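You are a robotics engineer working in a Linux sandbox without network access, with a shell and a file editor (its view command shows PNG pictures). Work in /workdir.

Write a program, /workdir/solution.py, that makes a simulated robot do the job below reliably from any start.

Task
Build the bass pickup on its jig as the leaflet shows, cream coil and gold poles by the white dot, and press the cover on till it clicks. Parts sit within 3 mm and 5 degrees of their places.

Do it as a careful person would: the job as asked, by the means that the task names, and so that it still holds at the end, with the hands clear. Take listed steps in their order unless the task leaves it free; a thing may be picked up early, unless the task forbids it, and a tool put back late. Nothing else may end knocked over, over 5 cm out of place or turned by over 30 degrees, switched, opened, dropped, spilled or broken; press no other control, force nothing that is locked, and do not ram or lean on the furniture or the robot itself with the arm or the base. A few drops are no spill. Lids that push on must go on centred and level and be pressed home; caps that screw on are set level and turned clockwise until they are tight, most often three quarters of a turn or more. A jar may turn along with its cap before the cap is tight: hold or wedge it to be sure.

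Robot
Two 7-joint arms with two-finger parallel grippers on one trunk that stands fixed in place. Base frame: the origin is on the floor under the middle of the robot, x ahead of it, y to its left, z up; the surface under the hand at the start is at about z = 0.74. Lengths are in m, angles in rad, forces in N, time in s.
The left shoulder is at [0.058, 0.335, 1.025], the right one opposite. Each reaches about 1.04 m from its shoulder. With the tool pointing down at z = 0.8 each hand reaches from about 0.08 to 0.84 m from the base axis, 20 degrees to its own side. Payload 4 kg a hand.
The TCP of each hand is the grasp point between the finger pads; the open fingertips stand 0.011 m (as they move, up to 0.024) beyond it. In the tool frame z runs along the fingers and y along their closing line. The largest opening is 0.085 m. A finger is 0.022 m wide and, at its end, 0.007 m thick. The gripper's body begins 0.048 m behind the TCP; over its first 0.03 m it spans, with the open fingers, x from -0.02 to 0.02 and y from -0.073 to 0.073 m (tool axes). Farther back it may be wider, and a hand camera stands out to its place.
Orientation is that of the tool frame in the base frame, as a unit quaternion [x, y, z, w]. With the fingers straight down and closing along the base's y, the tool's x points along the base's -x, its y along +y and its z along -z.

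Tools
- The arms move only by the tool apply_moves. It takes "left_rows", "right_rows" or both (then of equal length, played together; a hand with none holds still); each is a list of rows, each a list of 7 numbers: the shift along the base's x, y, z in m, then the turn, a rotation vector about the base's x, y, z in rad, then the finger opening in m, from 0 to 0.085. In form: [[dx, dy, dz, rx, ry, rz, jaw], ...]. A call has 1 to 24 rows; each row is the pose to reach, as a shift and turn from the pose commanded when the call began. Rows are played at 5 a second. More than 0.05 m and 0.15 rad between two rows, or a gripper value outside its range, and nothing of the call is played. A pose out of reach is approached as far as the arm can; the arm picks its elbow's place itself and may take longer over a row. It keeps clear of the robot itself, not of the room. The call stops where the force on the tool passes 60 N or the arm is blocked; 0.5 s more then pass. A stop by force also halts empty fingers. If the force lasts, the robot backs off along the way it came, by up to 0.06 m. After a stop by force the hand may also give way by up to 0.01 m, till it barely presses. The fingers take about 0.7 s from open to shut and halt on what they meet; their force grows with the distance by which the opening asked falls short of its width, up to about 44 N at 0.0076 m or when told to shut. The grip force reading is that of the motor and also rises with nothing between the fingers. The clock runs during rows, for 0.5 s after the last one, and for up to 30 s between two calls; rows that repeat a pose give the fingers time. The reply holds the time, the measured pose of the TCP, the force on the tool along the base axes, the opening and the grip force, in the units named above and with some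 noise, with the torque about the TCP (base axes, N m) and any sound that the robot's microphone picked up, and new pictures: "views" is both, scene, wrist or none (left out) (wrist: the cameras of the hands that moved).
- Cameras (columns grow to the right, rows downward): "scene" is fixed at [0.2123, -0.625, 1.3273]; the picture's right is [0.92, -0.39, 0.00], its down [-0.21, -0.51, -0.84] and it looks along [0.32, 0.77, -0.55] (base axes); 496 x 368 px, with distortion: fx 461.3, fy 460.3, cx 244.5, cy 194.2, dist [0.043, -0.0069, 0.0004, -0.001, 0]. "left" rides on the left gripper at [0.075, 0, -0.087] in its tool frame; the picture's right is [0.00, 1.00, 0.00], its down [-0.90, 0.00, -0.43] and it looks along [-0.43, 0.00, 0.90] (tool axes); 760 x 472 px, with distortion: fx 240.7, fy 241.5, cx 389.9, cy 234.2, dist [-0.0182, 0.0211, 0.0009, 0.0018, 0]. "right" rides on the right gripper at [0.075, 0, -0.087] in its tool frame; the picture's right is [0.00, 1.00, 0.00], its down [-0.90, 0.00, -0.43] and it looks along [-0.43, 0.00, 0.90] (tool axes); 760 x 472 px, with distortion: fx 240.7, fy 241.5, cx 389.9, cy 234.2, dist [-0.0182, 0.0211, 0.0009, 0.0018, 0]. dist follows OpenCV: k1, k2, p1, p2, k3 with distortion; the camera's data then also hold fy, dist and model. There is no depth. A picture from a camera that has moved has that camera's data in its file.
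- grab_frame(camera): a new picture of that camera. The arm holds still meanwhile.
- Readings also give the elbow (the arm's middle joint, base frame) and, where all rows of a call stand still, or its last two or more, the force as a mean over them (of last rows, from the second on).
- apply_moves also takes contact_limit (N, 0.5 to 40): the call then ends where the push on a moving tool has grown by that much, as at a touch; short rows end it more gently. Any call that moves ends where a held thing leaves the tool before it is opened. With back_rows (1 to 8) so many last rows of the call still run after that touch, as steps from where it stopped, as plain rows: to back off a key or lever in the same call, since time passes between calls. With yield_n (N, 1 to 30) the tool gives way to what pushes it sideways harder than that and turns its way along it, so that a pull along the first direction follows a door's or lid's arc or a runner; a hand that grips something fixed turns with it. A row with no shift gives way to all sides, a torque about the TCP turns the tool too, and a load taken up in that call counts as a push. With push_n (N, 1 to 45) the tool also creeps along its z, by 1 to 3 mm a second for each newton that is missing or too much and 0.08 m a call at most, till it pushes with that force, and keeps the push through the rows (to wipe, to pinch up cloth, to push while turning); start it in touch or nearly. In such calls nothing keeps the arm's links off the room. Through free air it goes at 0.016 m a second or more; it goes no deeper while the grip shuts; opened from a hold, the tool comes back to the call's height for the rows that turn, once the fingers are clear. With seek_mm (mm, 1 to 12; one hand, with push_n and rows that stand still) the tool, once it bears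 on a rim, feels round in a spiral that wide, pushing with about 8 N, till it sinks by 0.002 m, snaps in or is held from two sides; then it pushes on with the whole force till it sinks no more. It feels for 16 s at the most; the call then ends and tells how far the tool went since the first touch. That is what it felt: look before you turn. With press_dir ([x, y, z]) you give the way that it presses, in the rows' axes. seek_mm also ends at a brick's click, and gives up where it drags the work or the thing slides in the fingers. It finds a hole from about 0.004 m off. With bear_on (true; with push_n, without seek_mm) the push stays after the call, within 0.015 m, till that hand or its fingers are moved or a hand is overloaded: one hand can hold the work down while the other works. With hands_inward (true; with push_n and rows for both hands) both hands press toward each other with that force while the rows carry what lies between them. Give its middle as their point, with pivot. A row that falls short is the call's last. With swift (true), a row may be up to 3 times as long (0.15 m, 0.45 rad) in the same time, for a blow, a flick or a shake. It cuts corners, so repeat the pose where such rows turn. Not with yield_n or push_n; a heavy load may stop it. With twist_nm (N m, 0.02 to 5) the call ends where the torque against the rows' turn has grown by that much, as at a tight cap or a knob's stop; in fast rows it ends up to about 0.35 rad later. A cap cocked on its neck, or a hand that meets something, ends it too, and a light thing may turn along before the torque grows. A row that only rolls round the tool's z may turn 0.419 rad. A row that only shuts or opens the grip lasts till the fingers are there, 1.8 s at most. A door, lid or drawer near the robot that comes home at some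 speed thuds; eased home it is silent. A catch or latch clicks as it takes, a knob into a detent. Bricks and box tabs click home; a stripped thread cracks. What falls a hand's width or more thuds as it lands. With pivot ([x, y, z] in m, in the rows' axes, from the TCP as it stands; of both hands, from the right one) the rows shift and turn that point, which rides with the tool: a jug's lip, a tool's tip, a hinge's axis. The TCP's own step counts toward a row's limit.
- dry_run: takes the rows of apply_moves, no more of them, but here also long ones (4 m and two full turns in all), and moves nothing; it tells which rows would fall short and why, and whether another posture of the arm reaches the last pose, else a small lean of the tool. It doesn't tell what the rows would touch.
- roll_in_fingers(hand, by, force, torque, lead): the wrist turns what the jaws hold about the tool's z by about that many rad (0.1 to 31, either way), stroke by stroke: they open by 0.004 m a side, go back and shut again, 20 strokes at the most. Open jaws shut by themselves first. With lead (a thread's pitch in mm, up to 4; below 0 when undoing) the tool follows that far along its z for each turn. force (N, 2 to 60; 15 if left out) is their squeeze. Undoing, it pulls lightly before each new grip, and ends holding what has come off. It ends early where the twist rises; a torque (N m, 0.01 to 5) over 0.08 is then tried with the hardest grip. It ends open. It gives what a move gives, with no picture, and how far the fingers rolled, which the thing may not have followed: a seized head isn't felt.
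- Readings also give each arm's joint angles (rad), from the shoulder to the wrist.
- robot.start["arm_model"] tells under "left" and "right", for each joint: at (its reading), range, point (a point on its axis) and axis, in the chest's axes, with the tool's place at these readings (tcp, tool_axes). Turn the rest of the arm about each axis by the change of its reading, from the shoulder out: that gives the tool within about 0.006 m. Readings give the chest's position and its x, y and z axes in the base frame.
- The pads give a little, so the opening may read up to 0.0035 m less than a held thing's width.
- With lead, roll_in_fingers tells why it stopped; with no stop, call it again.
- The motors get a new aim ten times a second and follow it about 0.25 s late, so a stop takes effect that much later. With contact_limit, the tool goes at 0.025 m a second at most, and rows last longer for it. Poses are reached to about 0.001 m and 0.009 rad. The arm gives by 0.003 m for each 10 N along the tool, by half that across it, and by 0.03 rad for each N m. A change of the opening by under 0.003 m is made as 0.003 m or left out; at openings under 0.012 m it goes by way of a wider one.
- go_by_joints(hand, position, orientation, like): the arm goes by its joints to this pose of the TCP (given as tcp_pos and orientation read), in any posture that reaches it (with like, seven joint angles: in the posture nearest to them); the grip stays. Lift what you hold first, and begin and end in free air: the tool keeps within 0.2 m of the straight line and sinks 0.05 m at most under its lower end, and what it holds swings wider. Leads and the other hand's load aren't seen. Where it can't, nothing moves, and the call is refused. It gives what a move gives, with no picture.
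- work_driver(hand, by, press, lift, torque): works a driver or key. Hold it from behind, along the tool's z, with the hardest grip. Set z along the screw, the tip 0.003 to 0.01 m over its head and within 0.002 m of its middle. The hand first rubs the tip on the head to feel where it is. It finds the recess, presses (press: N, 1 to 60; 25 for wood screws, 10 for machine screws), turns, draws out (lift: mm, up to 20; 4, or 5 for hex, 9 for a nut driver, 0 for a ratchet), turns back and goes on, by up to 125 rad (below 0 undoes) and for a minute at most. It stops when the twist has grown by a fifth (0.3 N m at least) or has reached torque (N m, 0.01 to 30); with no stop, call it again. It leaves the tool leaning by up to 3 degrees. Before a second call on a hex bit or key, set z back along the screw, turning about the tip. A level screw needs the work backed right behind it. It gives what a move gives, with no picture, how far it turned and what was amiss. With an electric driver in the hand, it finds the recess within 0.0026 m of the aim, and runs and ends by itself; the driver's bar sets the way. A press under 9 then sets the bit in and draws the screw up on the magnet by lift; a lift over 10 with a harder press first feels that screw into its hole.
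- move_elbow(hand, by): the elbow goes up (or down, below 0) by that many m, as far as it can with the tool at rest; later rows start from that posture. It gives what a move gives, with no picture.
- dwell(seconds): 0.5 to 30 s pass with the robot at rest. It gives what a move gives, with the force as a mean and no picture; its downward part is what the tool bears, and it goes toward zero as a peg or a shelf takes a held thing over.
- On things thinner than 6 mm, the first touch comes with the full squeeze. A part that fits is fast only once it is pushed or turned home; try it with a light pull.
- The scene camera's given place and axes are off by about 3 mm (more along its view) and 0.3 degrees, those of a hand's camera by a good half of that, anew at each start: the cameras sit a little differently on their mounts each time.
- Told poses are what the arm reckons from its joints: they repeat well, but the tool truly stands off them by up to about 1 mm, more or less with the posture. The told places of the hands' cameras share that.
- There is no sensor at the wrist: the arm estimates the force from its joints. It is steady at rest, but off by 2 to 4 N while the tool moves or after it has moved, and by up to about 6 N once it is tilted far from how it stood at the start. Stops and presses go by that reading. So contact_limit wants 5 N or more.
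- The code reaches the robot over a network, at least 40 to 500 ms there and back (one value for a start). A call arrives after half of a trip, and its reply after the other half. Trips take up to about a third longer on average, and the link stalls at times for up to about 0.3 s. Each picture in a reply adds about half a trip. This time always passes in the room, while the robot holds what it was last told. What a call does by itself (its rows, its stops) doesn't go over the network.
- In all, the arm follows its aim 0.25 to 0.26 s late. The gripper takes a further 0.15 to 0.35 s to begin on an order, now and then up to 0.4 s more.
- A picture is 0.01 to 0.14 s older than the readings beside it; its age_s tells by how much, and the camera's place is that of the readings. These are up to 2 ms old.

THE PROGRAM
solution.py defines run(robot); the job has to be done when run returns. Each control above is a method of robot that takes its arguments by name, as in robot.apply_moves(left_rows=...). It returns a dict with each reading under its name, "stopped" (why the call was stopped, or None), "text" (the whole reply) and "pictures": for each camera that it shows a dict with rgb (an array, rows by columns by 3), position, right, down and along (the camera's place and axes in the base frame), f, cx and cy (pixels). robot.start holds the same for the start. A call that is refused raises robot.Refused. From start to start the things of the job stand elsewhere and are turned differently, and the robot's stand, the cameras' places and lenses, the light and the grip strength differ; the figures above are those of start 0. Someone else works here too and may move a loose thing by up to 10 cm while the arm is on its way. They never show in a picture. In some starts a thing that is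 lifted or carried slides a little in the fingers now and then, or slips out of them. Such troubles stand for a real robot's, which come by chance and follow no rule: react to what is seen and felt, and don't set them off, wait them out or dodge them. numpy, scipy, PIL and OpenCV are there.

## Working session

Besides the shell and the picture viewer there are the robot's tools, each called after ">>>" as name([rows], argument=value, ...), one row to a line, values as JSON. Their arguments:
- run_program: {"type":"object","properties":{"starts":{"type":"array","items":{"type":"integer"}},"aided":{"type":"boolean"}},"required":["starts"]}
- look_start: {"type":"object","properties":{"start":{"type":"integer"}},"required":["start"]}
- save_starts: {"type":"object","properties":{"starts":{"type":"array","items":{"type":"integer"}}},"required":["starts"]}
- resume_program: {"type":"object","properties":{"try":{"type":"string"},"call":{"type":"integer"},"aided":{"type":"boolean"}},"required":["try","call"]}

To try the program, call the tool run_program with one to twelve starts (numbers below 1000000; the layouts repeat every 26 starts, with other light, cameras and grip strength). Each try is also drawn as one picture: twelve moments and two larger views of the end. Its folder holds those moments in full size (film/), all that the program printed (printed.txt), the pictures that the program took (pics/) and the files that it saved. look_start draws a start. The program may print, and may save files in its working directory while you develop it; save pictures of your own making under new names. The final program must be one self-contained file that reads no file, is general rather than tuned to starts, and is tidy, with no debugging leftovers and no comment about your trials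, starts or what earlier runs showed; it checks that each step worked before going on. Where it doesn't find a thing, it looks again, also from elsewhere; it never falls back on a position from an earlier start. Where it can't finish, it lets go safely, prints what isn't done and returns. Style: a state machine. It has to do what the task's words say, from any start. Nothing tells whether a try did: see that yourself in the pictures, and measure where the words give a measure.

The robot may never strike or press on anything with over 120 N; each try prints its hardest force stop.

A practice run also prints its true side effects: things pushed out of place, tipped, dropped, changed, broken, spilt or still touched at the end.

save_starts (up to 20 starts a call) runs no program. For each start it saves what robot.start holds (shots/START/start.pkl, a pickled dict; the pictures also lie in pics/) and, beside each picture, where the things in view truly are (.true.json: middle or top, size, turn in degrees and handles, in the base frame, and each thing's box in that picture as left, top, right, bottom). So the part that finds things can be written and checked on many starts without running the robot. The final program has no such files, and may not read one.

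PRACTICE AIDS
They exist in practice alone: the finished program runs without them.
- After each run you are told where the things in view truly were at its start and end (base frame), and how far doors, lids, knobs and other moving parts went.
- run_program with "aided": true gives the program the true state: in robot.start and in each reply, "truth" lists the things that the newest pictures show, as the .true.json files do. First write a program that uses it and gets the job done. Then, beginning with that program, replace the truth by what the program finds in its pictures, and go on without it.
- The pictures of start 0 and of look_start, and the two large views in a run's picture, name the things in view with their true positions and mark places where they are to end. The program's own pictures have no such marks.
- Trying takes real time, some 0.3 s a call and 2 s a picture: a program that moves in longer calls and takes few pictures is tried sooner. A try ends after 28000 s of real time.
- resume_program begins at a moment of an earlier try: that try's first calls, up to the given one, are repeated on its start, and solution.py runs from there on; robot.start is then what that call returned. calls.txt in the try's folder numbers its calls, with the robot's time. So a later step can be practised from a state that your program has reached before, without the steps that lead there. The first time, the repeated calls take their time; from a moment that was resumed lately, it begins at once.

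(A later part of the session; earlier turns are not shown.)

```bash
cd /workdir && cat p4_arm.py p5_bench.py
```

```text
# --------------------------------------------------------------------------------------
# Arms
# --------------------------------------------------------------------------------------

OPEN = 0.085
HOVER = 0.04
WRIST_REACH = 0.731
WRIST_TO_TCP = 0.3095
DRIFT_GAIN = 0.3        # the share of each move's miss that later moves allow for
ELBOW_OUT = [-0.2, 0.5, -0.5, 1.5, 0.25, 1.2, 2.0]


class Hand:
    """One arm: its readings, the pose that it was last told, and its moves."""

    def __init__(self, robot, name):
        start = robot.start
        self.robot, self.name = robot, name
        self.side = 1 if name == "left" else -1
        self.bias, self.heard = np.zeros(3), []
        self.read(start)
        self.aim, self.jaw = self.tool, min(self.width, OPEN)
        self.shoulder = (start["chest position"]
                         + np.dot(start["arm_model"][name]["point"][1], start["chest axes"]))
        self.told_mount = self.mount = inverse(self.tool) @ camera_pose(start["pictures"][name])

    def read(self, reply):
        self.reply = reply
        turn = Rotation.from_quat(reply[self.name + "_orientation"]).as_rotvec()
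        self.tool = pose(reply[self.name + "_tcp_pos"] + self.bias, turn)
        self.width = reply[self.name + "_width"]
        self.force = np.array(reply[self.name + "_ft_force"])  # DEV
        self.heard += [str(reply["heard"])] if reply.get("heard") else []

    def correct(self, bias):
        """From now on, takes the tool to stand this far from where the arm reckons it."""
        self.bias = self.bias + bias
        self.tool, self.aim = shifted(self.tool, bias), shifted(self.aim, bias)

    @property
    def holding(self):
        return self.width > self.jaw + 2 * MM

    def wrist(self, tool):
        """The wrist's place as seen from the shoulder."""
        return tool[:3, 3] - WRIST_TO_TCP * tool[:3, 2] - self.shoulder

    def angles(self, tool):
        """Yaw, lean and twist of a pose. The last joint cannot pass the twist 0."""
        yaw, lean = tool_angles(tool)
        heading = np.arctan2(*self.wrist(tool)[1::-1])
        twist = wrapped(self.side * (yaw - heading) - 140 * DEG) + 140 * DEG
        return heading + self.side * twist, lean, twist

    def strain(self, tool):
        """How awkward a pose is for this arm: 0 if easy, infinite if out of reach."""
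        slack = WRIST_REACH - np.linalg.norm(self.wrist(raised(tool, HOVER)))
        twist = self.angles(tool)[2] / DEG
        if slack < 0 or not 10 < twist < 270 or self.wrist(tool)[0] < 0.15:
            return np.inf
        return (np.interp(slack, (0, 0.02, 0.06, 0.3), (4, 1, 0.3, 0))
                + np.interp(twist, (10, 35, 120, 220, 270), (2, 0.3, 0, 0.3, 2)))

    def pulled_in(self, tool):
        """The pose, drawn toward the shoulder as far as an easy reach needs."""
        wrist = self.wrist(tool)
        room = np.sqrt((WRIST_REACH - 0.015) ** 2 - wrist[2] ** 2)
        return shifted(tool, (*(wrist[:2] * min(0, room / np.linalg.norm(wrist[:2]) - 1)), 0))

    def path(self, goals, step=0.045, start=None):
        """Poses from the present aim through the goals, no farther apart than a row allows."""
        poses, start = [], self.aim if start is None else start
        for goal, stride in zip(goals, np.broadcast_to(step, len(goals))):
            (yaw0, lean0, _), (yaw1, lean1, _) = self.angles(start), self.angles(goal)
            shift = goal[:3, 3] - start[:3, 3]
            angle = np.hypot(yaw1 - yaw0, np.linalg.norm(lean1 - lean0)) * (
                1 + 0.4 * max(np.linalg.norm(lean0), np.linalg.norm(lean1)))
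            count = max(1, int(np.ceil(max(np.linalg.norm(shift) / stride, angle / 0.13))))
            poses += [tool_pose(start[:3, 3] + share * shift, yaw0 + share * (yaw1 - yaw0),
                                lean0 + share * (lean1 - lean0))
                      for share in np.arange(1, count + 1) / count]
            start = goal
        return poses

    def rows(self, poses):
        return {self.name + "_rows": [[*map(float, each[:3, 3] - self.aim[:3, 3]),
                                       *map(float, turn_of(each @ inverse(self.aim))), self.jaw]
                                      for each in poses]}

    def follow(self, reply, poses, free=True):
        """Takes in the reply to a call that played these poses; tells whether it got through."""
        self.read(reply)
        start, self.aim = self.aim, poses[-1]
        arrived = not reply["stopped"] and close(self.tool, self.aim, 4 * MM, 0.04)
        if "on the row's line" in (reply["stopped"] or ""):
            line = (self.aim - start)[:3, 3]
            self.aim = shifted(self.aim, line * ((self.tool - self.aim)[:3, 3] @ line) / max(line @ line, 1e-10))
        elif reply["stopped"] or "out of reach" in reply["text"]:
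            self.aim, arrived = self.tool, arrived and close(self.tool, self.aim, 2 * MM, 0.02)
        elif free and arrived:
            self.aim = shifted(self.aim, DRIFT_GAIN * (self.tool - self.aim)[:3, 3])
        if free and not arrived:
            self.aim = self.tool
        return arrived

    def move(self, *goals, jaw=None, step=0.045, look=False, **options):
        """Goes through the goals in straight lines; tells whether it got to the last one."""
        if jaw is not None:
            self.jaw = float(np.clip(jaw, 0, OPEN))
        poses = self.path(goals or [self.aim], step)
        poses += poses[-1:] * look
        while poses:
            batch, poses = poses[:24], poses[24:]
            shown = {"views": "wrist"} if look and not poses else {}
            reply = self.robot.apply_moves(**self.rows(batch), **shown, **options)
            if not self.follow(reply, batch, free=bool(goals) and not options):
                return False
        return True

    def view(self):
        """The picture of the last move, or a new one."""
        pictures = self.reply.get("pictures") or {}
        if self.name not in pictures:
            pictures = self.robot.grab_frame(camera=self.name)["pictures"]
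        return View(pictures[self.name], self)

    def look(self, *goals, **options):
        self.move(*goals, look=True, **options)
        return self.view()

    def route(self, goal, height):
        """The corners of a way to the goal that crosses the table at this height or above."""
        return [raised(end, max(0, height - end[2, 3])) for end in (self.aim, goal)] + [goal]

    def lower(self, goal, slow=6 * MM, limit=7):
        """Goes down to a pose, the last stretch slowly, or until it touches something.

        Gives how far above that pose it ended."""
        back = (self.aim - goal)[:3, 3]
        self.move(shifted(goal, back * min(1, slow / max(back[2], 1e-6))), goal,
                  step=(5 * MM, 1.2 * MM), contact_limit=limit)
        return self.tool[2, 3] - goal[2, 3]

    def reaches(self, goals):
        """Whether the robot finds every pose on this way in reach."""
        poses = self.path(goals)
        poses = poses[::-1][::len(poses) // 24 + 1][::-1]
        try:
            return "fall short" not in self.robot.dry_run(**self.rows(poses))["text"]
        except self.robot.Refused:
            return False

    @property
    def tangled(self):
        """Whether the arm is wound the other way round than usual."""
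        return abs(self.reply[self.name + "_joint angles"][6] + self.angles(self.tool)[2] - np.pi) > 1.6

    def untangle(self, goal):
        """Brings the arm to the goal by its joints, into its usual posture."""
        self.read(self.robot.go_by_joints(
            hand=self.name, position=(goal[:3, 3] - self.bias).tolist(), like=ELBOW_OUT,
            orientation=Rotation.from_matrix(goal[:3, :3]).as_quat().tolist()))
        self.aim = self.tool


def look_together(hands, goals):
    """Moves both hands at once and takes a picture with each."""
    paths = [hand.path([goal]) for hand, goal in zip(hands, goals)]
    count = max(map(len, paths)) + 1
    paths = [path + path[-1:] * (count - len(path)) for path in paths]
    for first in range(0, count, 24):
        batches = [path[first:first + 24] for path in paths]
        reply = hands[0].robot.apply_moves(views="wrist" if first + 24 >= count else "none",
                                           **hands[0].rows(batches[0]), **hands[1].rows(batches[1]))
        if not all([hand.follow(reply, batch) for hand, batch in zip(hands, batches)]):
            break
    return [hand.view() for hand in hands]


# --------------------------------------------------------------------------------------
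# The table and what lies on it
# --------------------------------------------------------------------------------------

LEAFLET_SLOPE = 1.45
FOREIGN_HEIGHT = 55 * MM


def disc(radius, cell):
    size = 2 * int(round(radius / cell)) + 1
    return cv2.getStructuringElement(cv2.MORPH_ELLIPSE, (size, size))


def inland(mask, cell):
    """For each cell of a mask: how far it lies from the mask's border."""
    return cv2.distanceTransform(mask.astype(np.uint8), cv2.DIST_L2, 5) * cell


class Bench:
    """The table's height and bounds, the jig, the parts built on it and the loose things."""

    def __init__(self):
        self.floor = 0.74
        self.jig, self.built, self.loose = None, [], []
        self.coarse, self.fine = (Plan((0.2, -0.55), (1.0, 0.55), cell * MM) for cell in (2, 1))
        self.table = self.foreign = None

    @property
    def things(self):
        return [self.jig] + self.built + self.loose

    def take_stock(self, views, wanted, doubted):
        """Finds the table's bounds, the pole holder and the wanted parts."""
        self.loose = []
        lost = []
        for shape in (HOLDER, COVER, PLATE, CREAM, BLACK, BAR):
            if shape is HOLDER or shape in wanted:
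                merit, thing = find_block(views, self.coarse, shape, self.floor, self.things)
                if merit < SURE_MERIT and shape is not HOLDER:
                    lost.append((shape, merit, thing))
                elif thing:
                    self.loose.append(thing)
        for shape, flat_merit, flat_thing in lost:
            merit, thing = find_fallen(views, self.coarse, shape, self.floor, self.things)
            thing = thing if merit > flat_merit + 0.08 * bool(flat_thing) else flat_thing
            self.loose += [thing] if thing else []
        self.find_bounds(views)
        self.find_poles(views, wanted, doubted)

    def find_bounds(self, views):
        """Takes the plain grey area round the jig as the table, and all else as in the way."""
        plan, hulls = self.coarse, [thing.corners(3 * MM) for thing in self.things]

        def layers(view, pixels):
            tones, bare = sample(view.tones, pixels), sample(view.mask_without(hulls, view.clear), pixels)
            return np.dstack([np.ones_like(bare), bare, likeness(tones, TABLE_COLOUR) * bare,
                              tones * bare[..., None]])

        blend = plan.blend(views, self.floor, layers)
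        seen, hidden = blend[..., 0] > 0.6, blend[..., 1] < 0.15
        grey, tones = np.split(blend[..., 2:] / np.maximum(blend[..., 1:2], 0.02), [1], axis=2)
        steps = cv2.morphologyEx(tones[..., 0], cv2.MORPH_GRADIENT, disc(4 * MM, plan.cell))
        plain = (seen & ((grey[..., 0] > 0.6) & (steps < 0.2) | hidden)).astype(np.uint8)
        for thing in self.things:
            plan.cover(plain, thing.corners(10 * MM), 1)
        _, patches = cv2.connectedComponents(cv2.morphologyEx(plain, cv2.MORPH_OPEN, disc(10 * MM, plan.cell)))
        table = patches == patches[tuple(plan.cells(self.jig.middle).astype(int)[::-1])]
        _, patches, sizes, _ = cv2.connectedComponentsWithStats((~table).astype(np.uint8))
        table |= sizes[patches, cv2.CC_STAT_AREA] * plan.cell ** 2 < 0.08 ** 2
        table = cv2.erode(cv2.dilate(table.astype(np.uint8), disc(24 * MM, plan.cell)), disc(20 * MM, plan.cell))
        foreign = (table == 0) & (seen | (plan.xy[..., 0] > self.jig.middle[0]))
        tinted = foreign & seen & (abs(tones[..., 1:]).max(2) > 0.3)
        tinted = cv2.morphologyEx(tinted.astype(np.uint8), cv2.MORPH_OPEN, disc(6 * MM, plan.cell))
        heights = np.maximum(np.minimum(LEAFLET_SLOPE * inland(foreign, plan.cell), 0.3), tinted * FOREIGN_HEIGHT)
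        size = self.fine.xy.shape[1::-1]
        self.table, self.foreign = cv2.resize(table, size), cv2.resize(heights.astype(np.float32), size)

    def find_poles(self, views, wanted, doubted):
        """Looks for upright poles on the table first, then for those that lie or rest on things."""
        plan, blocks = self.fine, self.things
        bare = self.table * (cv2.dilate(self.foreign, disc(8 * MM, plan.cell)) == 0)
        for thing in blocks:
            plan.cover(bare, thing.corners(2 * MM), 0)
        searches = [standing_poles(views, plan, self.floor, bare, False)]
        tops, heights = [], self.heights()
        for thing in blocks:
            level, top = thing.place[2, 3] + thing.shape.face, np.zeros_like(bare)
            plan.cover(top, thing.corners(11 * MM if thing.shape is BAR else 0), 1)
            if thing.shape is BAR and thing in self.loose:
                searches.append(standing_poles(views, plan, level, top, True))
            top = top * (heights < level - self.floor + 4 * MM)
            if top.any() and not isinstance(thing.shape, Pole):
                tops.append((level, top))
        searches.append(lying_poles(views, plan, self.floor, bare))
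        searches += [lying_poles(views, plan, *top, slack=1.5 * MM) for top in tops]
        searches += [standing_poles(views, plan, *top, False) for top in tops]
        for search in searches:
            missing = {metal: wanted.count(metal) - len(self.parts(metal)) for metal in (GOLD, SILVER)}
            if not any(missing.values()):
                return
            for merit, pole in sorted(search, key=lambda find: -find[0]):
                apart = all(np.linalg.norm(pole.middle - other.middle) > 9 * MM for other in self.things
                            if isinstance(other.shape, Pole))
                merit -= 0.08 * sum(np.linalg.norm(pole.middle - point) < 5 * MM for point in doubted)
                if merit > 0.33 and apart and missing[pole.shape]:
                    missing[pole.shape] -= 1
                    self.loose.append(pole)

    def parts(self, shape):
        return [thing for thing in self.loose if thing.shape is shape]

    def heights(self, without=None):
        """For each cell: how high the things other than this one stand above the table."""
        heights = np.zeros_like(self.foreign)
        solids = [solid for thing in self.things if thing is not without for solid in thing.solids]
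        for solid in sorted(solids, key=lambda solid: solid[:, 2].max()):
            self.fine.cover(heights, solid, float(solid[:, 2].max() - self.floor))
        return np.maximum(heights, self.foreign)

    def is_on_jig(self, thing):
        return self.jig.distance(thing.middle) == 0 and thing.middle[2] > self.floor + JIG.size[2] - 5 * MM

    def strays(self):
        """The loose parts that lie on the jig, the topmost first."""
        return sorted(filter(self.is_on_jig, self.loose), key=lambda thing: -thing.middle[2])

    def neighbours(self, part, reach):
        """The other loose parts whose middle lies within reach of this one, the nearest first."""
        others = [thing for thing in self.loose if thing is not part and thing.shape is not HOLDER
                  and min(part.distance(thing.middle), thing.distance(part.middle)) < reach]
        return sorted(others, key=lambda thing: part.distance(thing.middle))

    def riders(self, part):
        """The loose parts that rest on this one."""
        return [thing for thing in self.neighbours(part, 14 * MM)
                if thing.corners()[:, 2].min() > part.corners()[:, 2].min() + MM]
```

```bash
cd /workdir && cat p6_plan.py; cat inj_drop.py; cat t19.py; cat dev_log.py
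```

```text
# --------------------------------------------------------------------------------------
# Grasps
# --------------------------------------------------------------------------------------

@dataclass
class Grip:
    """How a part is held: its width there, the fingertips' height above its foot, how far
    along it the fingers may be for fitting it, and how much narrower the jaws are told to go."""
    width: float
    tips: float
    slide: float
    squeeze: float


GRIPS = {PLATE: Grip(*millimetres(45, 2.8, 8, 7)), BAR: Grip(*millimetres(12, 1.3, 3, 5)),
         CREAM: Grip(*millimetres(22, 4, 12, 5)), BLACK: Grip(*millimetres(22, 7, 12, 5)),
         GOLD: Grip(*millimetres(9.5, 9, 0, 7)), SILVER: Grip(*millimetres(9.5, 9, 0, 7)),
         COVER: Grip(*millimetres(50, 8, 8, 5))}
PAD_HALF = 11 * MM
PITCHES = np.array((0, -8, 8, -16, 16, -26, 26)) * DEG
ROLLS = np.array((0, -3, 3, -6, 6)) * DEG


@dataclass
class Grasp:
    """A way to take a thing, and where to set it down if it cannot go straight to the jig."""
    hand: Hand
    thing: Thing
    tool: np.ndarray
    opening: float
    fits: bool
    cost: float
    spot: np.ndarray = None

    @property
    def width(self):
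        return width_of(self.thing)

    def above(self, height):
        """The pose from which the open fingers slide onto the thing."""
        across = self.tool[:3, 1]
        up = (0, 0, 1) - across * across[2]
        return shifted(self.tool, up * height / up[2])


def width_of(thing):
    """The width of a thing between the jaws."""
    if thing.on_its_side and not isinstance(thing.shape, Pole):
        return thing.shape.size[2]
    return GRIPS[thing.shape].width


def in_jaws(thing, tool):
    """The thing in the tool frame once the jaws have centred and squared it."""
    place = inverse(tool) @ thing.place
    middle = carry(place, (0, 0, thing.shape.size[2] / 2)) * (1, 0, 1)
    across = np.array([0.0, 1.0, 0.0])
    main = place[:3, 2 if isinstance(thing.shape, Pole) else 0] * (1, 0, 1)
    main /= np.linalg.norm(main)
    if isinstance(thing.shape, Pole):
        place[:3, :3] = np.column_stack([np.cross(across, main), across, main])
    else:
        side = np.cross(main, across) if thing.on_its_side else across
        side = side * np.sign(side @ place[:3, 1])
        place[:3, :3] = np.column_stack([main, side, np.cross(main, side)])
    place[:3, 3] = middle - place[:3, 2] * thing.shape.size[2] / 2
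    return Thing(thing.shape, place)


def skin(low, high, spacing):
    """Points all over a box."""
    axes = [np.linspace(a, b, int(np.ceil((b - a) / spacing)) + 1) for a, b in zip(low, high)]
    points = np.array(list(product(*axes)))
    return points[((points == low) | (points == high)).any(1)]


@cache
def hand_points(opening, width):
    """Points all over the hand, in the tool frame, as it shuts from an opening to a width."""
    fingers = []
    for jaw in (opening, (opening + width) / 2, width):
        gap, tip = jaw / 2 / MM, tip_length(jaw) / MM
        fingers += [skin((-11, gap, tip - 38), (11, gap + 7, tip), 4),
                    skin((-9, gap + 7, tip - 38), (9, gap + 14, tip - 11), 6),
                    skin((-20, gap, -50), (20, gap + 35, tip - 38), 12)]
    fingers = np.vstack(fingers)
    body = [skin((-22, -75, -80), (22, 75, -46), 12), skin((0, -48, -160), (102, 48, -63), 16),
            skin((-72, -45, -160), (0, 45, -88), 16), skin((-60, -60, -380), (60, 60, -140), 40)]
    return np.vstack([fingers, fingers * (1, -1, 1)] + body) * MM


def lifted_clear(tool, width, floor):
    """The pose raised so that the fingertips stay above the surface."""
    half = width / 2 + 7 * MM
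    tips = carry(tool, box((-PAD_HALF, -half, 0), (PAD_HALF, half, tip_length(width))))
    return raised(tool, max(0, floor + 1.2 * MM - tips[:, 2].min()))


def grasp_pose(frame, width, tips, slide=0.0, pitch=0.0, roll=0.0):
    """The tool over a frame, its jaws across the frame's x and its fingertips at this height."""
    return (frame @ pose((slide, 0, tips), (roll, pitch, 0)) @ POINTING_DOWN
            @ pose((0, 0, -tip_length(width))))


def block_grasps(thing):
    """Tool poses on a flat part: each with its cost and whether the part can be fitted so."""
    grip, width, size = GRIPS[thing.shape], width_of(thing), thing.shape.size
    frame, tips, top = thing.place, grip.tips, 7.5 * MM if thing.shape is PLATE else size[2]
    if thing.on_its_side:
        frame = frame @ pose((0, 0, size[2] / 2), (-np.sign(frame[2, 1]) * np.pi / 2, 0, 0))
        frame, tips, top = frame @ pose((0, 0, -size[1] / 2)), size[1] / 2, size[1]
    level = tilt_of(thing.place) < 2 * DEG
    far = min(size[0], 80 * MM) / 2 - 8 * MM
    slides = np.unique(np.outer((-1, 1), (0, grip.slide, 0.7 * far, far)))
    for end, slide, pitch, roll, height in product((np.eye(4), HALF_TURN), slides, PITCHES, ROLLS,
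                                                   (tips, top - 2.5 * MM)):
        tool = grasp_pose(frame @ end, width, height, slide, pitch, roll)
        yield (lifted_clear(tool, width, thing.corners()[:, 2].min()),
               abs(slide) * 100 + abs(pitch) * 6 + abs(roll) * 40 + 5 * (height != tips),
               level and abs(slide) <= grip.slide and not (pitch or roll) and height == tips)


def standing_grasps(thing):
    grip, upright = GRIPS[thing.shape], tilt_of(thing.place) < 2 * DEG
    for yaw, pitch, slide in product(np.arange(24) * 15 * DEG, PITCHES, millimetres(0, -6, 6)):
        yield (grasp_pose(thing.place @ flat(0, 0, 0, yaw), grip.width, grip.tips, slide, pitch),
               abs(pitch) * 6 + abs(slide) * 300, upright and not pitch)


def lying_grasps(thing):
    """Steeply pitched grasps, from which a pole can be stood up, and plain ones to shift it."""
    width, axis = width_of(thing), thing.place[:3, 2]
    foot = thing.middle[2] - POLE_RADIUS
    for end in (0, np.pi):
        frame = flat(*thing.middle[:2], foot, np.arctan2(axis[1], axis[0]) + end)
        for slide, tips in product(millimetres(0, -8, 8, -15, 15), millimetres(1.2, 3.6)):
            yield grasp_pose(frame, width, tips, slide), 10 + abs(slide) * 100 + tips * 1000, False
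        for pitch in (-35 * DEG, 55 * DEG):
            corner = min(2 * PAD_HALF * np.cos(pitch) + 2 * MM, 19 * MM)
            slide = -np.sign(pitch) * (POLE_LENGTH / 2 - corner + PAD_HALF * np.cos(pitch))
            yield lifted_clear(grasp_pose(frame, width, 0, slide, pitch), width, foot), 0, False


class Surroundings:
    """What a hand has to keep clear of while it handles one thing."""
    GAPS, COSTS = millimetres(7, 4, 2, 1), (0, 1, 4, 10)

    def __init__(self, bench, thing=None):
        self.bench, self.heights = bench, bench.heights(without=thing)
        self.grown = [cv2.dilate(self.heights, disc(gap, bench.fine.cell)) for gap in self.GAPS]

    def cost(self, points):
        """The less room the points have, the higher; infinite if they would touch."""
        cells = self.bench.fine.cells(points)[None]
        above = points[:, 2] - self.bench.floor - 0.4 * MM
        return next((cost for cost, heights in zip(self.COSTS, self.grown)
                     if (sample(heights, cells, cv2.INTER_NEAREST)[0] < above).all()), np.inf)


def seat_pose(hand, held, seat):
    """The tool pose that puts a held part on its seat, the way round that suits the arm."""
    return min((seat @ turn @ inverse(held.place) for turn in (np.eye(4), HALF_TURN)),
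               key=lambda tool: abs(hand.angles(tool)[2] - 140 * DEG))


def grasps_of(around, hands, thing, seat):
    """All feasible grasps of a thing, the cheapest first; with no seat, it is only to be moved."""
    if isinstance(thing.shape, Pole):
        poses = lying_grasps(thing) if thing.on_its_side else standing_grasps(thing)
    else:
        poses = block_grasps(thing)
    width, grasps, detour = width_of(thing), [], 9
    onward = {hand: detour if seat is None else hand.strain(seat_pose(
        hand, Thing(thing.shape, inverse(grasp_pose(np.eye(4), width, 25 * MM))), seat)) for hand in hands}
    for (tool, cost, fits), hand in product(poses, hands):
        fits = fits and onward[hand] < detour
        cost += hand.strain(tool) + (onward[hand] if fits else detour)
        for margin, extra in ((14 * MM, 0), (7 * MM, 1.5)):
            if cost < np.inf:
                total = cost + extra + around.cost(carry(tool, hand_points(width + margin, width)))
                if total < np.inf:
                    grasps.append(Grasp(hand, thing, tool, width + margin, fits, total))
    return sorted(grasps, key=lambda grasp: grasp.cost)


def rest_pose(held, on_its_side):
    """How a held thing is to be let go at the origin so that it comes to rest the right way up."""
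    if not on_its_side:
        return np.eye(4)
    if not isinstance(held.shape, Pole):
        tipped = pose(turn=(-np.sign(held.place[2, 1]) * 52 * DEG, 0, 0))
        return raised(tipped, -Thing(held.shape, tipped).corners()[:, 2].min())
    if abs(held.place[2, 2]) < 0.3:
        return lying_pose(0, 0, 0, 0) @ flat(0, 0, 0, np.pi * (held.place[2, 0] < 0))
    return np.eye(4) if held.place[2, 2] < 0 else pose((0, 0, POLE_LENGTH), (np.pi, 0, 0))


def free_spot(around, hands, hand, thing, held, shunned):
    """A tool pose that sets a thing down on a clear part of the table, in easy reach."""
    bench, plan, width = around.bench, around.bench.fine, width_of(thing)
    room = inland((around.heights == 0) & (bench.table > 0), plan.cell) - thing.shape.size[0] / 2
    handy = bench.jig.middle[:2] * (1, 0.5) - (0.14, 0)
    rating = np.interp(room, (0, 0.015, 0.045), (1000, 3, 0)) + 15 * np.linalg.norm(plan.xy - handy, axis=2)
    for point in [thing.middle] + shunned:
        rating += 10 * (np.linalg.norm(plan.xy - point[:2], axis=2) < 0.04)
    best, found = np.inf, None
    for cell, yaw in product(plan.peaks(-rating.astype(np.float32), 20 * MM, -30, 8), np.arange(24) * 15 * DEG):
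        laid = Thing(thing.shape, flat(*plan.xy[cell], bench.floor, yaw) @ rest_pose(held, thing.on_its_side))
        tool = lifted_clear(laid.place @ inverse(held.place), width, bench.floor)
        cost = rating[cell] + hand.strain(tool)
        if cost < best:
            cost += around.cost(carry(tool, hand_points(width + 14 * MM, width)))
            if laid.on_its_side and isinstance(thing.shape, Pole):
                cost += min(other.strain(next_tool) + extra + around.cost(
                    carry(next_tool, hand_points(width + 14 * MM, width)))
                    for (next_tool, extra, _), other in product(lying_grasps(laid), hands))
            if cost < best:
                best, found = cost, tool
    return found

import os as _os
_align = Builder.align
_rng = [None]; _done = []
_STEPS = [0,1,2,3,4,9,12]
def _al(self):
    k = len(self.bench.built)
    if _rng[0] is None: _rng[0] = np.random.default_rng(int(abs(self.bench.jig.middle[1]) * 1e7 + self.hands[0].reply['time'] * 100) % 100000)
    if _done.count(k) < _STEPS.count(k):
        _done.append(k); r = _rng[0]; hand = self.hand
        goal = raised(seat_pose(hand, self.held, self.seat()), self.step.entry + 7 * MM)
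        start = hand.aim; self._way = None
        mv = hand.move; got = []
        hand.move = lambda *g, **o: got.extend(g)
        self.carry_to(goal); del hand.move
        poses = hand.path(got, 0.012)
        near = [i for i, p in enumerate(poses) if self.bench.jig.distance(p[:3, 3]) < 0.012 and np.linalg.norm((p - goal)[:2, 3]) > 0.004]
        i = int(r.choice(near)) if near else len(poses) // 2
        hand.move(got[0], poses[i], step=0.03)
        print('inject drop at', np.round((poses[i] - goal)[:3, 3] / MM))
        j = hand.jaw
        hand.move(*poses[i:i + 1], jaw=hand.width + 0.012)
        hand.move(jaw=j)
    return _align(self)
Builder.align = _al
from dv import *
import dv,io,contextlib
# stock on the first scan of each run against the truth; empty seats must be seen as empty
for d in sorted(glob.glob('runs/'+sys.argv[1])):
    n=int(d.split('start')[1]); V=load(d[5:]); last={w.hand.name:w.hand for w in V}
    S_=[v for v in V[:20] if v.tag=='prepare']
    for v in S_: v.hand=last[v.hand.name]
    b=Bench(); b.jig=Thing(JIG,V[-1].meta['jig'][1]); t=time.time()
    b.take_stock(S_,[s.shape for s in STEPS],[]); bad=[]
    T=[x for x in layout(n)]
    for th in b.loose:
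        key={'base plate':'plate','cover':'cover'}.get(th.shape.name,th.shape.name)
        e=min([np.linalg.norm(x[1]-th.middle) for x in T if key in x[0]] or [9])
        if e>3*MM: bad.append((th.shape.name,np.round(th.middle*1e3),round(e*1e3)))
    print(d,len(b.loose),bad,round(time.time()-t,1))


import pickle as _pk
_LOG = []
TAG = ['']
_vinit = View.__init__
def _logged(self, picture, hand):
    _vinit(self, picture, hand)
    self.index = len(_LOG)
    _LOG.append(dict(tag=TAG[0], hand=hand.name, tool=hand.tool, width=hand.width, mount=hand.mount.copy(),
                     position=list(picture['position']), time=hand.reply.get('time'), truth=hand.reply.get('truth'), **_STATE))
    _pk.dump(_LOG, open('views.pkl', 'wb'))
View.__init__ = _logged
_STATE = {}
_B = []
def _wrap(name):
    f = getattr(Builder, name)
    def g(self):
        _B[:] = [self]
        TAG[0] = name
        b = self.bench
        dump = lambda t: t and (t.shape.name, t.place.copy())
        _STATE.update(step=len(b.built), jig=dump(b.jig), built=[dump(t) for t in b.built], loose=[dump(t) for t in b.loose],
                      held=dump(self.held), thing=self.grasp and dump(self.grasp.thing), floor=b.floor)
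        r = f(self)
        if name == 'take_stock':
            print('  stock', ' '.join(t.shape.name[:3] + str(np.round(t.middle * 1e3).astype(int).tolist()).replace(' ', '') + (f'/{tilt_of(t.place)/DEG:.0f}' if tilt_of(t.place) > .02 else '') for t in b.loose))
        if name == 'choose' and self.grasp and r == self.inspect:
            k = self.grasp; y, l, tw = k.hand.angles(k.tool)
            print(f'== [{len(b.built)}] v{len(_LOG)} t={max(h.reply["time"] for h in self.hands)}', k.thing.shape.name, np.round(k.thing.middle * 1e3), k.hand.name, f'twist {tw/DEG:.0f} lean', np.round(l / DEG), f'open {k.opening*1e3:.0f} fits {k.fits} cost {k.cost:.1f}', '' if k.spot is None else np.round(k.spot[:3, 3] * 1e3))
        return r
    g.__name__ = name
    setattr(Builder, name, g)
for _n in 'prepare calibrate survey take_stock choose inspect pick set_down align insert check press recover tap'.split():
    _wrap(_n)
_follow = Hand.follow
_MOVES = []
def _f(self, reply, poses, free=True):
    before = self.aim
    ok = _follow(self, reply, poses, free)
    _MOVES.append(dict(tag=TAG[0], hand=self.name, ok=ok, stopped=reply['stopped'], before=before, goal=poses[-1], aim=self.aim, tool=self.tool, force=self.force, time=reply['time'], step=_STATE.get('step'), width=self.width))
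    _pk.dump(_MOVES, open('moves.pkl', 'wb'))
    odd = [l for l in reply['text'].split('\n') if not l.startswith(('time', 'left_', 'right_', 'chest', 'truth')) and 'allow a turn' not in l]
    odd = [o for o in odd if 'changed by as much as was asked' not in o]
    if odd or (not ok and not reply['stopped']): print('   !', TAG[0], self.name, ok, [o[:200] for o in odd])
    return ok
Hand.follow = _f

_print = print
_lines = []
def print(*a, end='\n'):
    _lines.append(' '.join(map(str, a)) + end); open('log.txt', 'w').write(''.join(_lines))
np.set_printoptions(suppress=True, linewidth=200)

def run(robot):
    Builder(robot).run()
    _print(_lines[-1].strip()[:150], '| setbacks:', sum(l.split(':')[0] in [s.shape.name for s in STEPS] for l in _lines))
```

```bash
cd /workdir && cat p7_job.py
```

```text
# --------------------------------------------------------------------------------------
# The job
# --------------------------------------------------------------------------------------

@dataclass(eq=False)
class Step:
    """A step of the leaflet. The heights are those of the part's foot above its seat."""
    shape: Shape
    seat: np.ndarray        # on the jig's top, with the white dot toward +y
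    base: Shape             # the part that locates it
    entry: float            # where it first meets its guides
    guided: float           # below this, the guides hold it
    release: float          # where it is let go
    play: float             # how far off it may be and still find its guides
    proud: float            # how high its highest corner may seem to be once it is let go


STEPS = ([Step(PLATE, millimetres(0, 0, 0), JIG, *millimetres(8, 3, -1, 1.3, 3.5)),
          Step(BAR, millimetres(0, 0, 1.5), PLATE, *millimetres(2.8, 1.4, -0.5, 1.0, 1.2)),
          Step(CREAM, millimetres(0, 11.3, 7.5), PLATE, *millimetres(10, 6, -0.5, 1.0, 1.8)),
          Step(BLACK, millimetres(0, -11.3, 7.5), PLATE, *millimetres(13, 7.8, 6, 0.8, 1.8))]
         + [Step(metal, np.array([x, side * ROW_OFFSET, 1.5 * MM]), coil, *millimetres(19, 15, 11.5, 1.1, 2.8))
            for metal, coil, side in ((GOLD, CREAM, 1), (SILVER, BLACK, -1)) for x in HOLE_ROW]
         + [Step(COVER, millimetres(0, 0, 1.5), PLATE, *millimetres(22, 9, 1, 0.8, 5))])
NUDGES = [(0, 0), (0, 0), (0, 1), (0, -1), (1, 0), (-1, 0), (1.2, 1.2), (-1.2, -1.2), (1.2, -1.2), (-1.2, 1.2)]
TRAVEL_HEIGHT = 0.115
SETBACKS_ALLOWED = 14


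class GiveUp(Exception):
    """The job cannot be carried on."""


class Builder:
    """The state machine: each state is a method that returns the next state.

    prepare > calibrate > take_stock > choose > inspect > pick > align > insert > check > choose ...
    A part that cannot go straight to its seat goes pick > set_down > choose. One that is missing
    or has fallen leads through recover or survey to take_stock. The last check leads to press.
    """

    def __init__(self, robot):
        self.robot = robot
        self.hands = [Hand(robot, name) for name in ("left", "right")]
        self.bench = Bench()
        self.views, self.scans = [], 0
        self.grasp = self.held = self.goal = None
        self.setbacks = [0] * (len(STEPS) + 1)
        self.refits, self.barred, self.doubted = [], [], []
        self.tapped = self.clicked = False

    def run(self):
        state = self.prepare
        try:
            while state:
                state = state()
        except (GiveUp, self.robot.Refused) as reason:
            self.give_up(reason)

    # ---- helpers -------------------------------------------------------------------

    @property
    def step(self):
        return STEPS[min(len(self.bench.built), len(STEPS) - 1)]

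    @property
    def hand(self):
        return self.grasp.hand

    def setback(self, what):
        print(f"{self.step.shape.name}: {what}")
        self.setbacks[len(self.bench.built)] += 1
        if max(self.setbacks) > SETBACKS_ALLOWED:
            raise GiveUp(what)

    def seat(self):
        """Where the present part's foot has to go, following the part that locates it."""
        step, top = self.step, self.bench.jig.place @ pose((0, 0, JIG.size[2]))
        seat = top @ pose(step.seat)
        for earlier, thing in zip(STEPS, self.bench.built):
            if thing.shape is step.base:
                seat = thing.place @ pose(step.seat - earlier.seat)
        return flat(*seat[:2, 3], top[2, 3] + step.seat[2], yaw_of(seat))

    def track(self, views, hidden=()):
        """Measures afresh the built parts that guide others, as they have play on their pins.

        Gives what carries a pose of the bench to where these views show it, by the jig's marks."""
        jig, built = self.bench.jig, self.bench.built
        shown = refine(views, JIG_MARKS, jig.place, freedom(1, 1, 0.3, yaw=0.3), hidden, (3, 2, 1.25))
        shown = shown @ inverse(jig.place)
        for thing in built:
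            if any(thing.shape is step.base for step in STEPS):
                face = (-np.inf, -np.inf, thing.place[2, 3] + thing.shape.face)
                above = [np.maximum(other.corners(MM), face) for other in built
                         if other is not thing and other.corners()[:, 2].max() > face[2] + MM]
                thing.place = inverse(shown) @ refine(views, thing.shape, shown @ thing.place,
                                                      freedom(0.4, 0.4, yaw=0.3), [*hidden, *above], (2, 1.5, 1.25))
        return shown

    def way(self, hand, goal):
        """The corners of the empty hand's way to a goal."""
        up, over, _ = hand.route(goal, self.bench.floor + TRAVEL_HEIGHT)
        clear = min(up[2, 3] - hand.aim[2, 3], HOVER * (hand.aim[2, 3] < self.bench.floor + 0.06))
        return [raised(hand.aim, clear), hand.pulled_in(up), hand.pulled_in(over), goal]

    def park_pose(self, hand):
        return tool_pose((0.36, hand.side * 0.45, self.bench.floor + 0.22), hand.side * 70 * DEG)

    def park(self, hand):
        goal = self.park_pose(hand)
        if not close(hand.aim, goal, 0.02, 0.2) and not hand.move(*self.way(hand, goal)):
            self.rise(hand, self.bench.floor + 0.15)
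            hand.untangle(goal)

    def make_room(self, hand):
        for other in self.hands:
            if other is not hand:
                self.park(other)

    def rise(self, hand, height):
        for _ in range(2):
            if hand.aim[2, 3] < height - MM:
                hand.move(raised(hand.aim, height - hand.aim[2, 3]))

    def scan(self, variant=0):
        """Pictures of the whole table; each variant takes them from other places."""
        views, height = [], self.bench.floor + 0.135
        for hand in self.hands:
            self.rise(hand, height)
            if hand.tangled:
                hand.untangle(self.park_pose(hand))
            hand.jaw = OPEN
        dx, dy, yaw = ((0, 0, 15), (-0.06, 0.07, 30), (-0.03, -0.07, 25))[variant % 3]
        columns = [(0.42 + dx, 0), (0.56 + dx, 0), (0.72 + dx, 0.2)]
        for ys, order in (((0.3, -0.1), columns), ((0.1, -0.3), columns[::-1])):
            for x, lean in order:
                views += look_together(self.hands, [
                    hand.pulled_in(tool_pose((x, y + dy, height), hand.side * yaw * DEG, (lean, 0)))
                    for hand, y in zip(self.hands, ys)])
        return views

    def look_over(self, hand, point, count):
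        """Close pictures of a place from several sides."""
        over = tool_pose((*point[:2], self.bench.floor + 0.095), hand.side * np.pi / 2)
        self.rise(hand, over[2, 3])
        return [hand.look(hand.pulled_in(over @ pose(offset)), jaw=OPEN)
                for offset in millimetres((-35, -55, 0), (-75, 55, 0), (-95, -35, 0), (-15, 35, 0))[:count]]

    def carry_to(self, goal, look=False):
        """Takes the held thing to a pose, no higher over the table than a clear way needs."""
        hand, around, size = self.hand, Surroundings(self.bench), self.held.shape.size
        points = np.vstack([hand_points(self.grasp.width, self.grasp.width),
                            carry(self.held.place, skin(size * (-0.5, -0.5, 0), size * (0.5, 0.5, 1), 6 * MM))])
        for height in self.bench.floor + np.arange(0.055, 0.2, 0.008):
            corners = hand.route(goal, height)
            poses = [corners[0]] + hand.path(corners[1:2], 0.01, corners[0])
            if all(around.cost(carry(raised(tool, -5 * MM), points)) == 0
                   and carry(tool, points)[:, 2].min() > self.bench.floor + POLE_LENGTH + 5 * MM for tool in poses):
                break
        return hand.move(*corners, step=0.03, look=look)

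    def let_go(self, margin):
        self.hand.move(jaw=max(self.hand.width, self.grasp.width) + margin)
        self.held = None

    # ---- states --------------------------------------------------------------------

    def prepare(self):
        """Looks for the jig."""
        self.views = self.scan(self.setbacks[0])
        self.bench.jig = find_jig(self.views, self.bench.coarse, self.bench.floor)
        if self.bench.jig is None:
            self.setback("the jig is not in sight")
            return self.prepare
        return self.calibrate

    def calibrate(self):
        """Each hand feels the jig's height and sets its camera by the jig's screws and dot."""
        bench, jigs = self.bench, []
        top = bench.jig.place @ pose((0, 0, JIG.size[2]))
        for hand in self.hands:
            self.make_room(hand)
            above = hand.pulled_in(tool_pose(top[:3, 3] + (0, 0, 0.05), hand.side * np.pi / 2))
            hand.move(*self.way(hand, above), jaw=0.02)
            touched = hand.lower(raised(above, -0.038), slow=0.022, limit=6) > 2 * MM
            jig = Thing(JIG, raised(bench.jig.place, hand.tool[2, 3] - tip_length(hand.width) - top[2, 3]))
            self.rise(hand, top[2, 3] + 0.055)
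            views = [hand.look(hand.pulled_in(tool_pose(top[:3, 3] + (0, 0, height), hand.side * yaw * DEG)
                                              @ pose((-0.055, 0, 0))), jaw=OPEN)
                     for yaw, height in ((15, 0.055), (90, 0.055), (180, 0.055), (90, 0.12))]
            if calibrate(hand, views, jig) < 0.7 or not touched:
                self.setback("the jig is not where it seemed to be")
                return self.prepare
            jigs.append(jig.place)
        middle = np.mean([place[:3, 3] for place in jigs], 0)
        bench.floor = middle[2]
        bench.jig.place = flat(*middle, yaw_of(jigs[0] + jigs[1]))
        for hand, place in zip(self.hands, jigs):
            hand.correct(middle - place[:3, 3])
            print(hand.name, "bias", np.round(hand.bias / MM, 1), bench.floor)  # DEV
        for view in self.views:
            view.tool = shifted(view.tool, view.hand.bias)
        return self.take_stock

    def survey(self):
        """Looks over the whole table again, from other places if the last look found nothing."""
        self.views += self.scan(self.scans)
        return self.take_stock

    def take_stock(self):
        self.bench.take_stock(self.views, [step.shape for step in STEPS[len(self.bench.built):]], self.doubted)
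        self.scans += 1
        return self.choose

    def is_barred(self, grasp):
        """Whether this grasp has failed before, or two others that differ only in their turn."""
        alike = [tool for hand, tool in self.barred if hand is grasp.hand
                 and np.linalg.norm(hand.wrist(tool) - hand.wrist(grasp.tool)) < 15 * MM]
        return len(alike) > 1 or any(close(tool, grasp.tool, 15 * MM, 0.5) for tool in alike)

    def plan(self, things, seat):
        """The best grasp of any of these things."""
        options = []
        for thing in things:
            around = Surroundings(self.bench, thing)
            grasps = [grasp for grasp in grasps_of(around, self.hands, thing, seat) if not self.is_barred(grasp)]
            options += [(grasp, around) for grasp in grasps[:12]]
        for grasp, around in sorted(options, key=lambda option: option[0].cost):
            if not grasp.fits:
                grasp.spot = free_spot(around, self.hands, grasp.hand, grasp.thing,
                                       in_jaws(grasp.thing, grasp.tool), self.doubted)
            if grasp.fits or grasp.spot is not None:
                return grasp
        return None

    def choose(self):
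        """Picks the next thing to take: the step's part, or else whatever is in its way."""
        bench, shape = self.bench, self.step.shape
        parts = bench.parts(shape)
        strays = bench.strays()
        if strays:
            choices = [([thing], None) for thing in strays]
        else:
            choices = [([part for part in parts if not bench.riders(part)], self.seat())]
            choices += [([thing], None) for part in parts
                        for thing in bench.riders(part) + bench.neighbours(part, 0.05)]
        grasp = next(filter(None, (self.plan(*choice) for choice in choices)), None)
        if grasp is None:
            self.setback("cannot be got at" if parts else "not in sight")
            return self.survey
        self.grasp, self.views, self.scans = grasp, [], 0
        return self.inspect

    def inspect(self):
        """Hovers over the thing, sees whether it is still there and measures its place."""
        grasp, hand, thing = self.grasp, self.hand, self.grasp.thing
        self.make_room(hand)
        way = self.way(hand, grasp.above(HOVER))
        onward = [] if grasp.fits else [way[-1], raised(grasp.spot, HOVER), grasp.spot]
        if not (hand.reaches(way + [grasp.tool] + onward) and hand.move(*way, jaw=grasp.opening, look=True)):
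            self.setback("out of reach that way")
            self.barred.append((hand, grasp.tool))
            return self.choose
        views = [hand.view()]
        place = comb(views, thing.shape, thing.place, thing.sliding(3, 0), thing.sliding(0.5, 0))
        place = refine(views, thing.shape, place, thing.sliding(2, 3))
        merit = support(views, thing.shape, place)
        print("inspect", np.round((place - thing.place)[:3, 3] / MM, 1), round(merit, 2))  # DEV
        if merit > (0.3 if isinstance(thing.shape, Pole) else 0.5):
            grasp.tool, thing.place = place @ inverse(thing.place) @ grasp.tool, place
            print("goldness", round(goldness(views, place), 2)) if isinstance(thing.shape, Pole) else 0  # DEV
            if isinstance(thing.shape, Pole) and pole_of(views, place).shape is not thing.shape:
                self.setback("is of the other metal")
                thing.shape = pole_of(views, place).shape
                return self.choose
        elif not any(np.linalg.norm(point - thing.middle) < 4 * MM for point in self.doubted):
            self.setback("not where it was")
            self.doubted.append(thing.middle)
            return self.survey
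        return self.pick

    def pick(self):
        """Goes down, shuts the jaws and feels whether the thing is between them."""
        grasp, hand, thing = self.grasp, self.hand, self.grasp.thing
        hand.move(grasp.above(HOVER - 0.01))
        short = hand.lower(grasp.tool, slow=4 * MM)
        if short < 2.5 * MM:
            hand.move(raised(hand.aim, 0.7 * MM * bool(hand.reply["stopped"])),
                      jaw=grasp.width - GRIPS[thing.shape].squeeze)
            print("pick short", round(short / MM, 1), "width", hand.width)  # DEV
            if hand.holding and abs(hand.width - grasp.width) < 6 * MM:
                self.held = in_jaws(thing, hand.tool)
                self.bench.loose.remove(thing)
                return self.align if grasp.fits else self.set_down
            hand.move(jaw=grasp.opening)
        self.setback("the fingers did not get it")
        self.barred.append((hand, grasp.tool))
        self.doubted.append(thing.middle)
        return self.recover

    def set_down(self):
        """Puts the held thing on a clear part of the table, to be taken afresh."""
        grasp, hand, held = self.grasp, self.hand, self.held
        for _ in range(3):
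            if grasp.spot is None:
                grasp.spot = free_spot(Surroundings(self.bench), self.hands, hand, grasp.thing, held, self.doubted)
            if grasp.spot is None:
                break
            spot, grasp.spot = grasp.spot, None
            arrived = self.carry_to(raised(spot, 0.022))
            short = hand.lower(raised(spot, -3 * MM), slow=0.012) - 3 * MM if arrived and hand.holding else np.inf
            print("set down short", round(short / MM, 1))  # DEV
            if not hand.holding:
                self.setback("slipped out of the fingers")
                return self.recover
            laid = Thing(held.shape, hand.tool @ held.place)
            if short < (9 * MM if hand.reply["stopped"] else 2.5 * MM):
                self.let_go(14 * MM)
                hand.move(raised(hand.aim, HOVER))
                if laid.on_its_side:
                    laid.place = raised(laid.place, -short)
                else:
                    laid.place = flat(*laid.middle[:2], self.bench.floor, yaw_of(laid.place))
                self.bench.loose.append(laid)
                if self.bench.built and self.bench.is_on_jig(grasp.thing) and not self.bench.strays():
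                    self.bench.built.pop()
                    return self.check
                return self.choose
            self.doubted.append(laid.middle)
        raise GiveUp("there is no room to set it down")

    def align(self):
        """Carries the part over its seat and measures there how it sits in the fingers."""
        hand, step, held = self.hand, self.step, self.held
        arrived = self.carry_to(raised(seat_pose(hand, held, self.seat()), step.entry + 7 * MM), look=True)
        if not hand.holding:
            self.setback("slipped out of the fingers")
            return self.recover
        view = hand.view()
        seen = view.tool @ held.place if isinstance(held.shape, Pole) else held_pose(view, held)
        if seen is None or not arrived:
            self.setback("has shifted in the fingers" if arrived else "cannot be brought to its seat so")
            return self.set_down
        held.place = inverse(view.tool) @ seen
        shown = self.track([view], [Thing(held.shape, seen).corners(2 * MM)])
        self.goal = seat_pose(hand, held, shown @ self.seat())
        return self.insert

    def insert(self):
        """Lowers the part by feel; where it lands on a rim, lifts it and tries a little aside."""
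        hand, step = self.hand, self.step
        rim = step.entry
        for nudge in NUDGES:
            goal = shifted(self.goal, carry(pose(turn=turn_of(self.seat())), (*nudge, 0)) * step.play)
            hand.move(raised(goal, rim + 3 * MM))
            height = hand.lower(raised(goal, step.release), slow=0.03) + step.release
            print("insert", nudge, round(height / MM, 1), np.round((hand.tool - goal)[:2, 3] / MM, 1))  # DEV
            if not hand.holding:
                self.setback("slipped out of the fingers")
                return self.recover
            if height < step.guided + min(rim - step.entry, 3 * MM):
                self.let_go(7 * MM)
                self.tapped = False
                return self.check
            rim = max(rim, height)
            self.rise(hand, goal[2, 3] + rim + 3 * MM)
        self.setback("does not go in")
        return self.set_down

    def recover(self):
        """After a miss or a fall: opens the hand and looks at the place from close by."""
        hand, self.held = self.hand, None
        place = hand.tool[:3, 3]
        if self.bench.jig.distance(place) < 0.01:
            self.tapped = False
            return self.check
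        self.views = self.look_over(hand, place, 3)
        return self.survey

    def check(self):
        """Sees whether the part sits on its seat."""
        step = self.step
        self.views = self.look_over(self.hand, self.bench.jig.middle, 2)
        shown = self.track(self.views, [Thing(step.shape, self.seat()).corners(MM)])
        seat = self.seat()
        offset = seated_offset(self.views, step.shape, shown @ seat)
        if offset is None:
            self.setback("is not on its seat")
            self.views = self.look_over(self.hand, self.bench.jig.middle, 4)
            return self.survey
        if max(0, offset[2, 3]) + abs(offset[2, :2]) @ step.shape.size[:2] / 2 > step.proud:
            self.setback("stands proud")
            if not self.tapped:
                return self.tap
            self.bench.loose.append(Thing(step.shape, seat @ offset))
            self.refits.append(step)
            if self.refits.count(step) % 2 == 0 and step.shape in (BAR, CREAM, BLACK):
                self.bench.loose.append(self.bench.built.pop())
            return self.choose
        self.bench.built.append(Thing(step.shape, seat @ flat(*offset[:2, 3], 0, yaw_of(offset))))
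        self.barred, self.doubted = [], []
        return self.press if step.shape is COVER else self.choose

    def fingertips_on(self, opening, along=0.0):
        """Brings the fingertips down on the top of the present part until they touch it."""
        hand, shape = self.hand, self.step.shape
        tool = grasp_pose(np.eye(4), opening, shape.face, along)
        goal = seat_pose(hand, Thing(shape, inverse(tool)), self.seat())
        hand.move(*hand.route(raised(goal, self.step.entry + 4 * MM), goal[2, 3] + 0.03), jaw=opening)
        return hand.lower(raised(goal, -MM), slow=0.03, limit=10) - MM

    def tap(self):
        """Pushes a part that has caught on its way down."""
        self.fingertips_on(0.036 if self.step.shape is COVER else 0.0)
        self.tapped = True
        return self.check

    def press(self):
        """Presses on both long rims of the cover, harder each time, until it clicks."""
        hand = self.hand
        for along in millimetres(0, 25, -25, 0):
            self.fingertips_on(0.036, along)
            for force in (15, 25, 35, 45):
                hand.move(*[hand.aim] * 4, push_n=force)
                hand.aim = hand.tool
                print("press", force, hand.tool[2, 3], hand.heard)  # DEV
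                if any(word in sound for sound in hand.heard for word in ("snap", "click")):
                    self.clicked = True
                    break
            self.rise(hand, hand.aim[2, 3] + 0.01)
            views = self.look_over(hand, self.bench.jig.middle, 2)
            offset = seated_offset(views, COVER, self.track(views, [self.bench.built[-1].corners(MM)]) @ self.seat())
            if self.clicked and offset is not None and offset[2, 3] < MM and tilt_of(offset) < 1.5 * DEG:
                return self.finish
        raise GiveUp("the cover does not click home")

    def finish(self):
        for hand in self.hands:
            self.park(hand)
        print("The pickup is built and its cover has clicked home.")
        return None

    def give_up(self, reason):
        """Lets go of whatever is held, where it rests on something, and tells what is left."""
        try:
            if self.held and self.hand.holding:
                self.hand.lower(raised(self.hand.aim, self.bench.floor - self.hand.aim[2, 3]), slow=0.06)
                self.let_go(10 * MM)
            for hand in self.hands:
                self.park(hand)
        except self.robot.Refused as refusal:
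            print("The hands could not be withdrawn:", refusal)
        left = [step.shape.name for step in STEPS[len(self.bench.built):]]
        print(f"Stopped ({reason}). Not done:", ", ".join(left + ["pressing the cover home"]))


def run(robot):
    Builder(robot).run()
```

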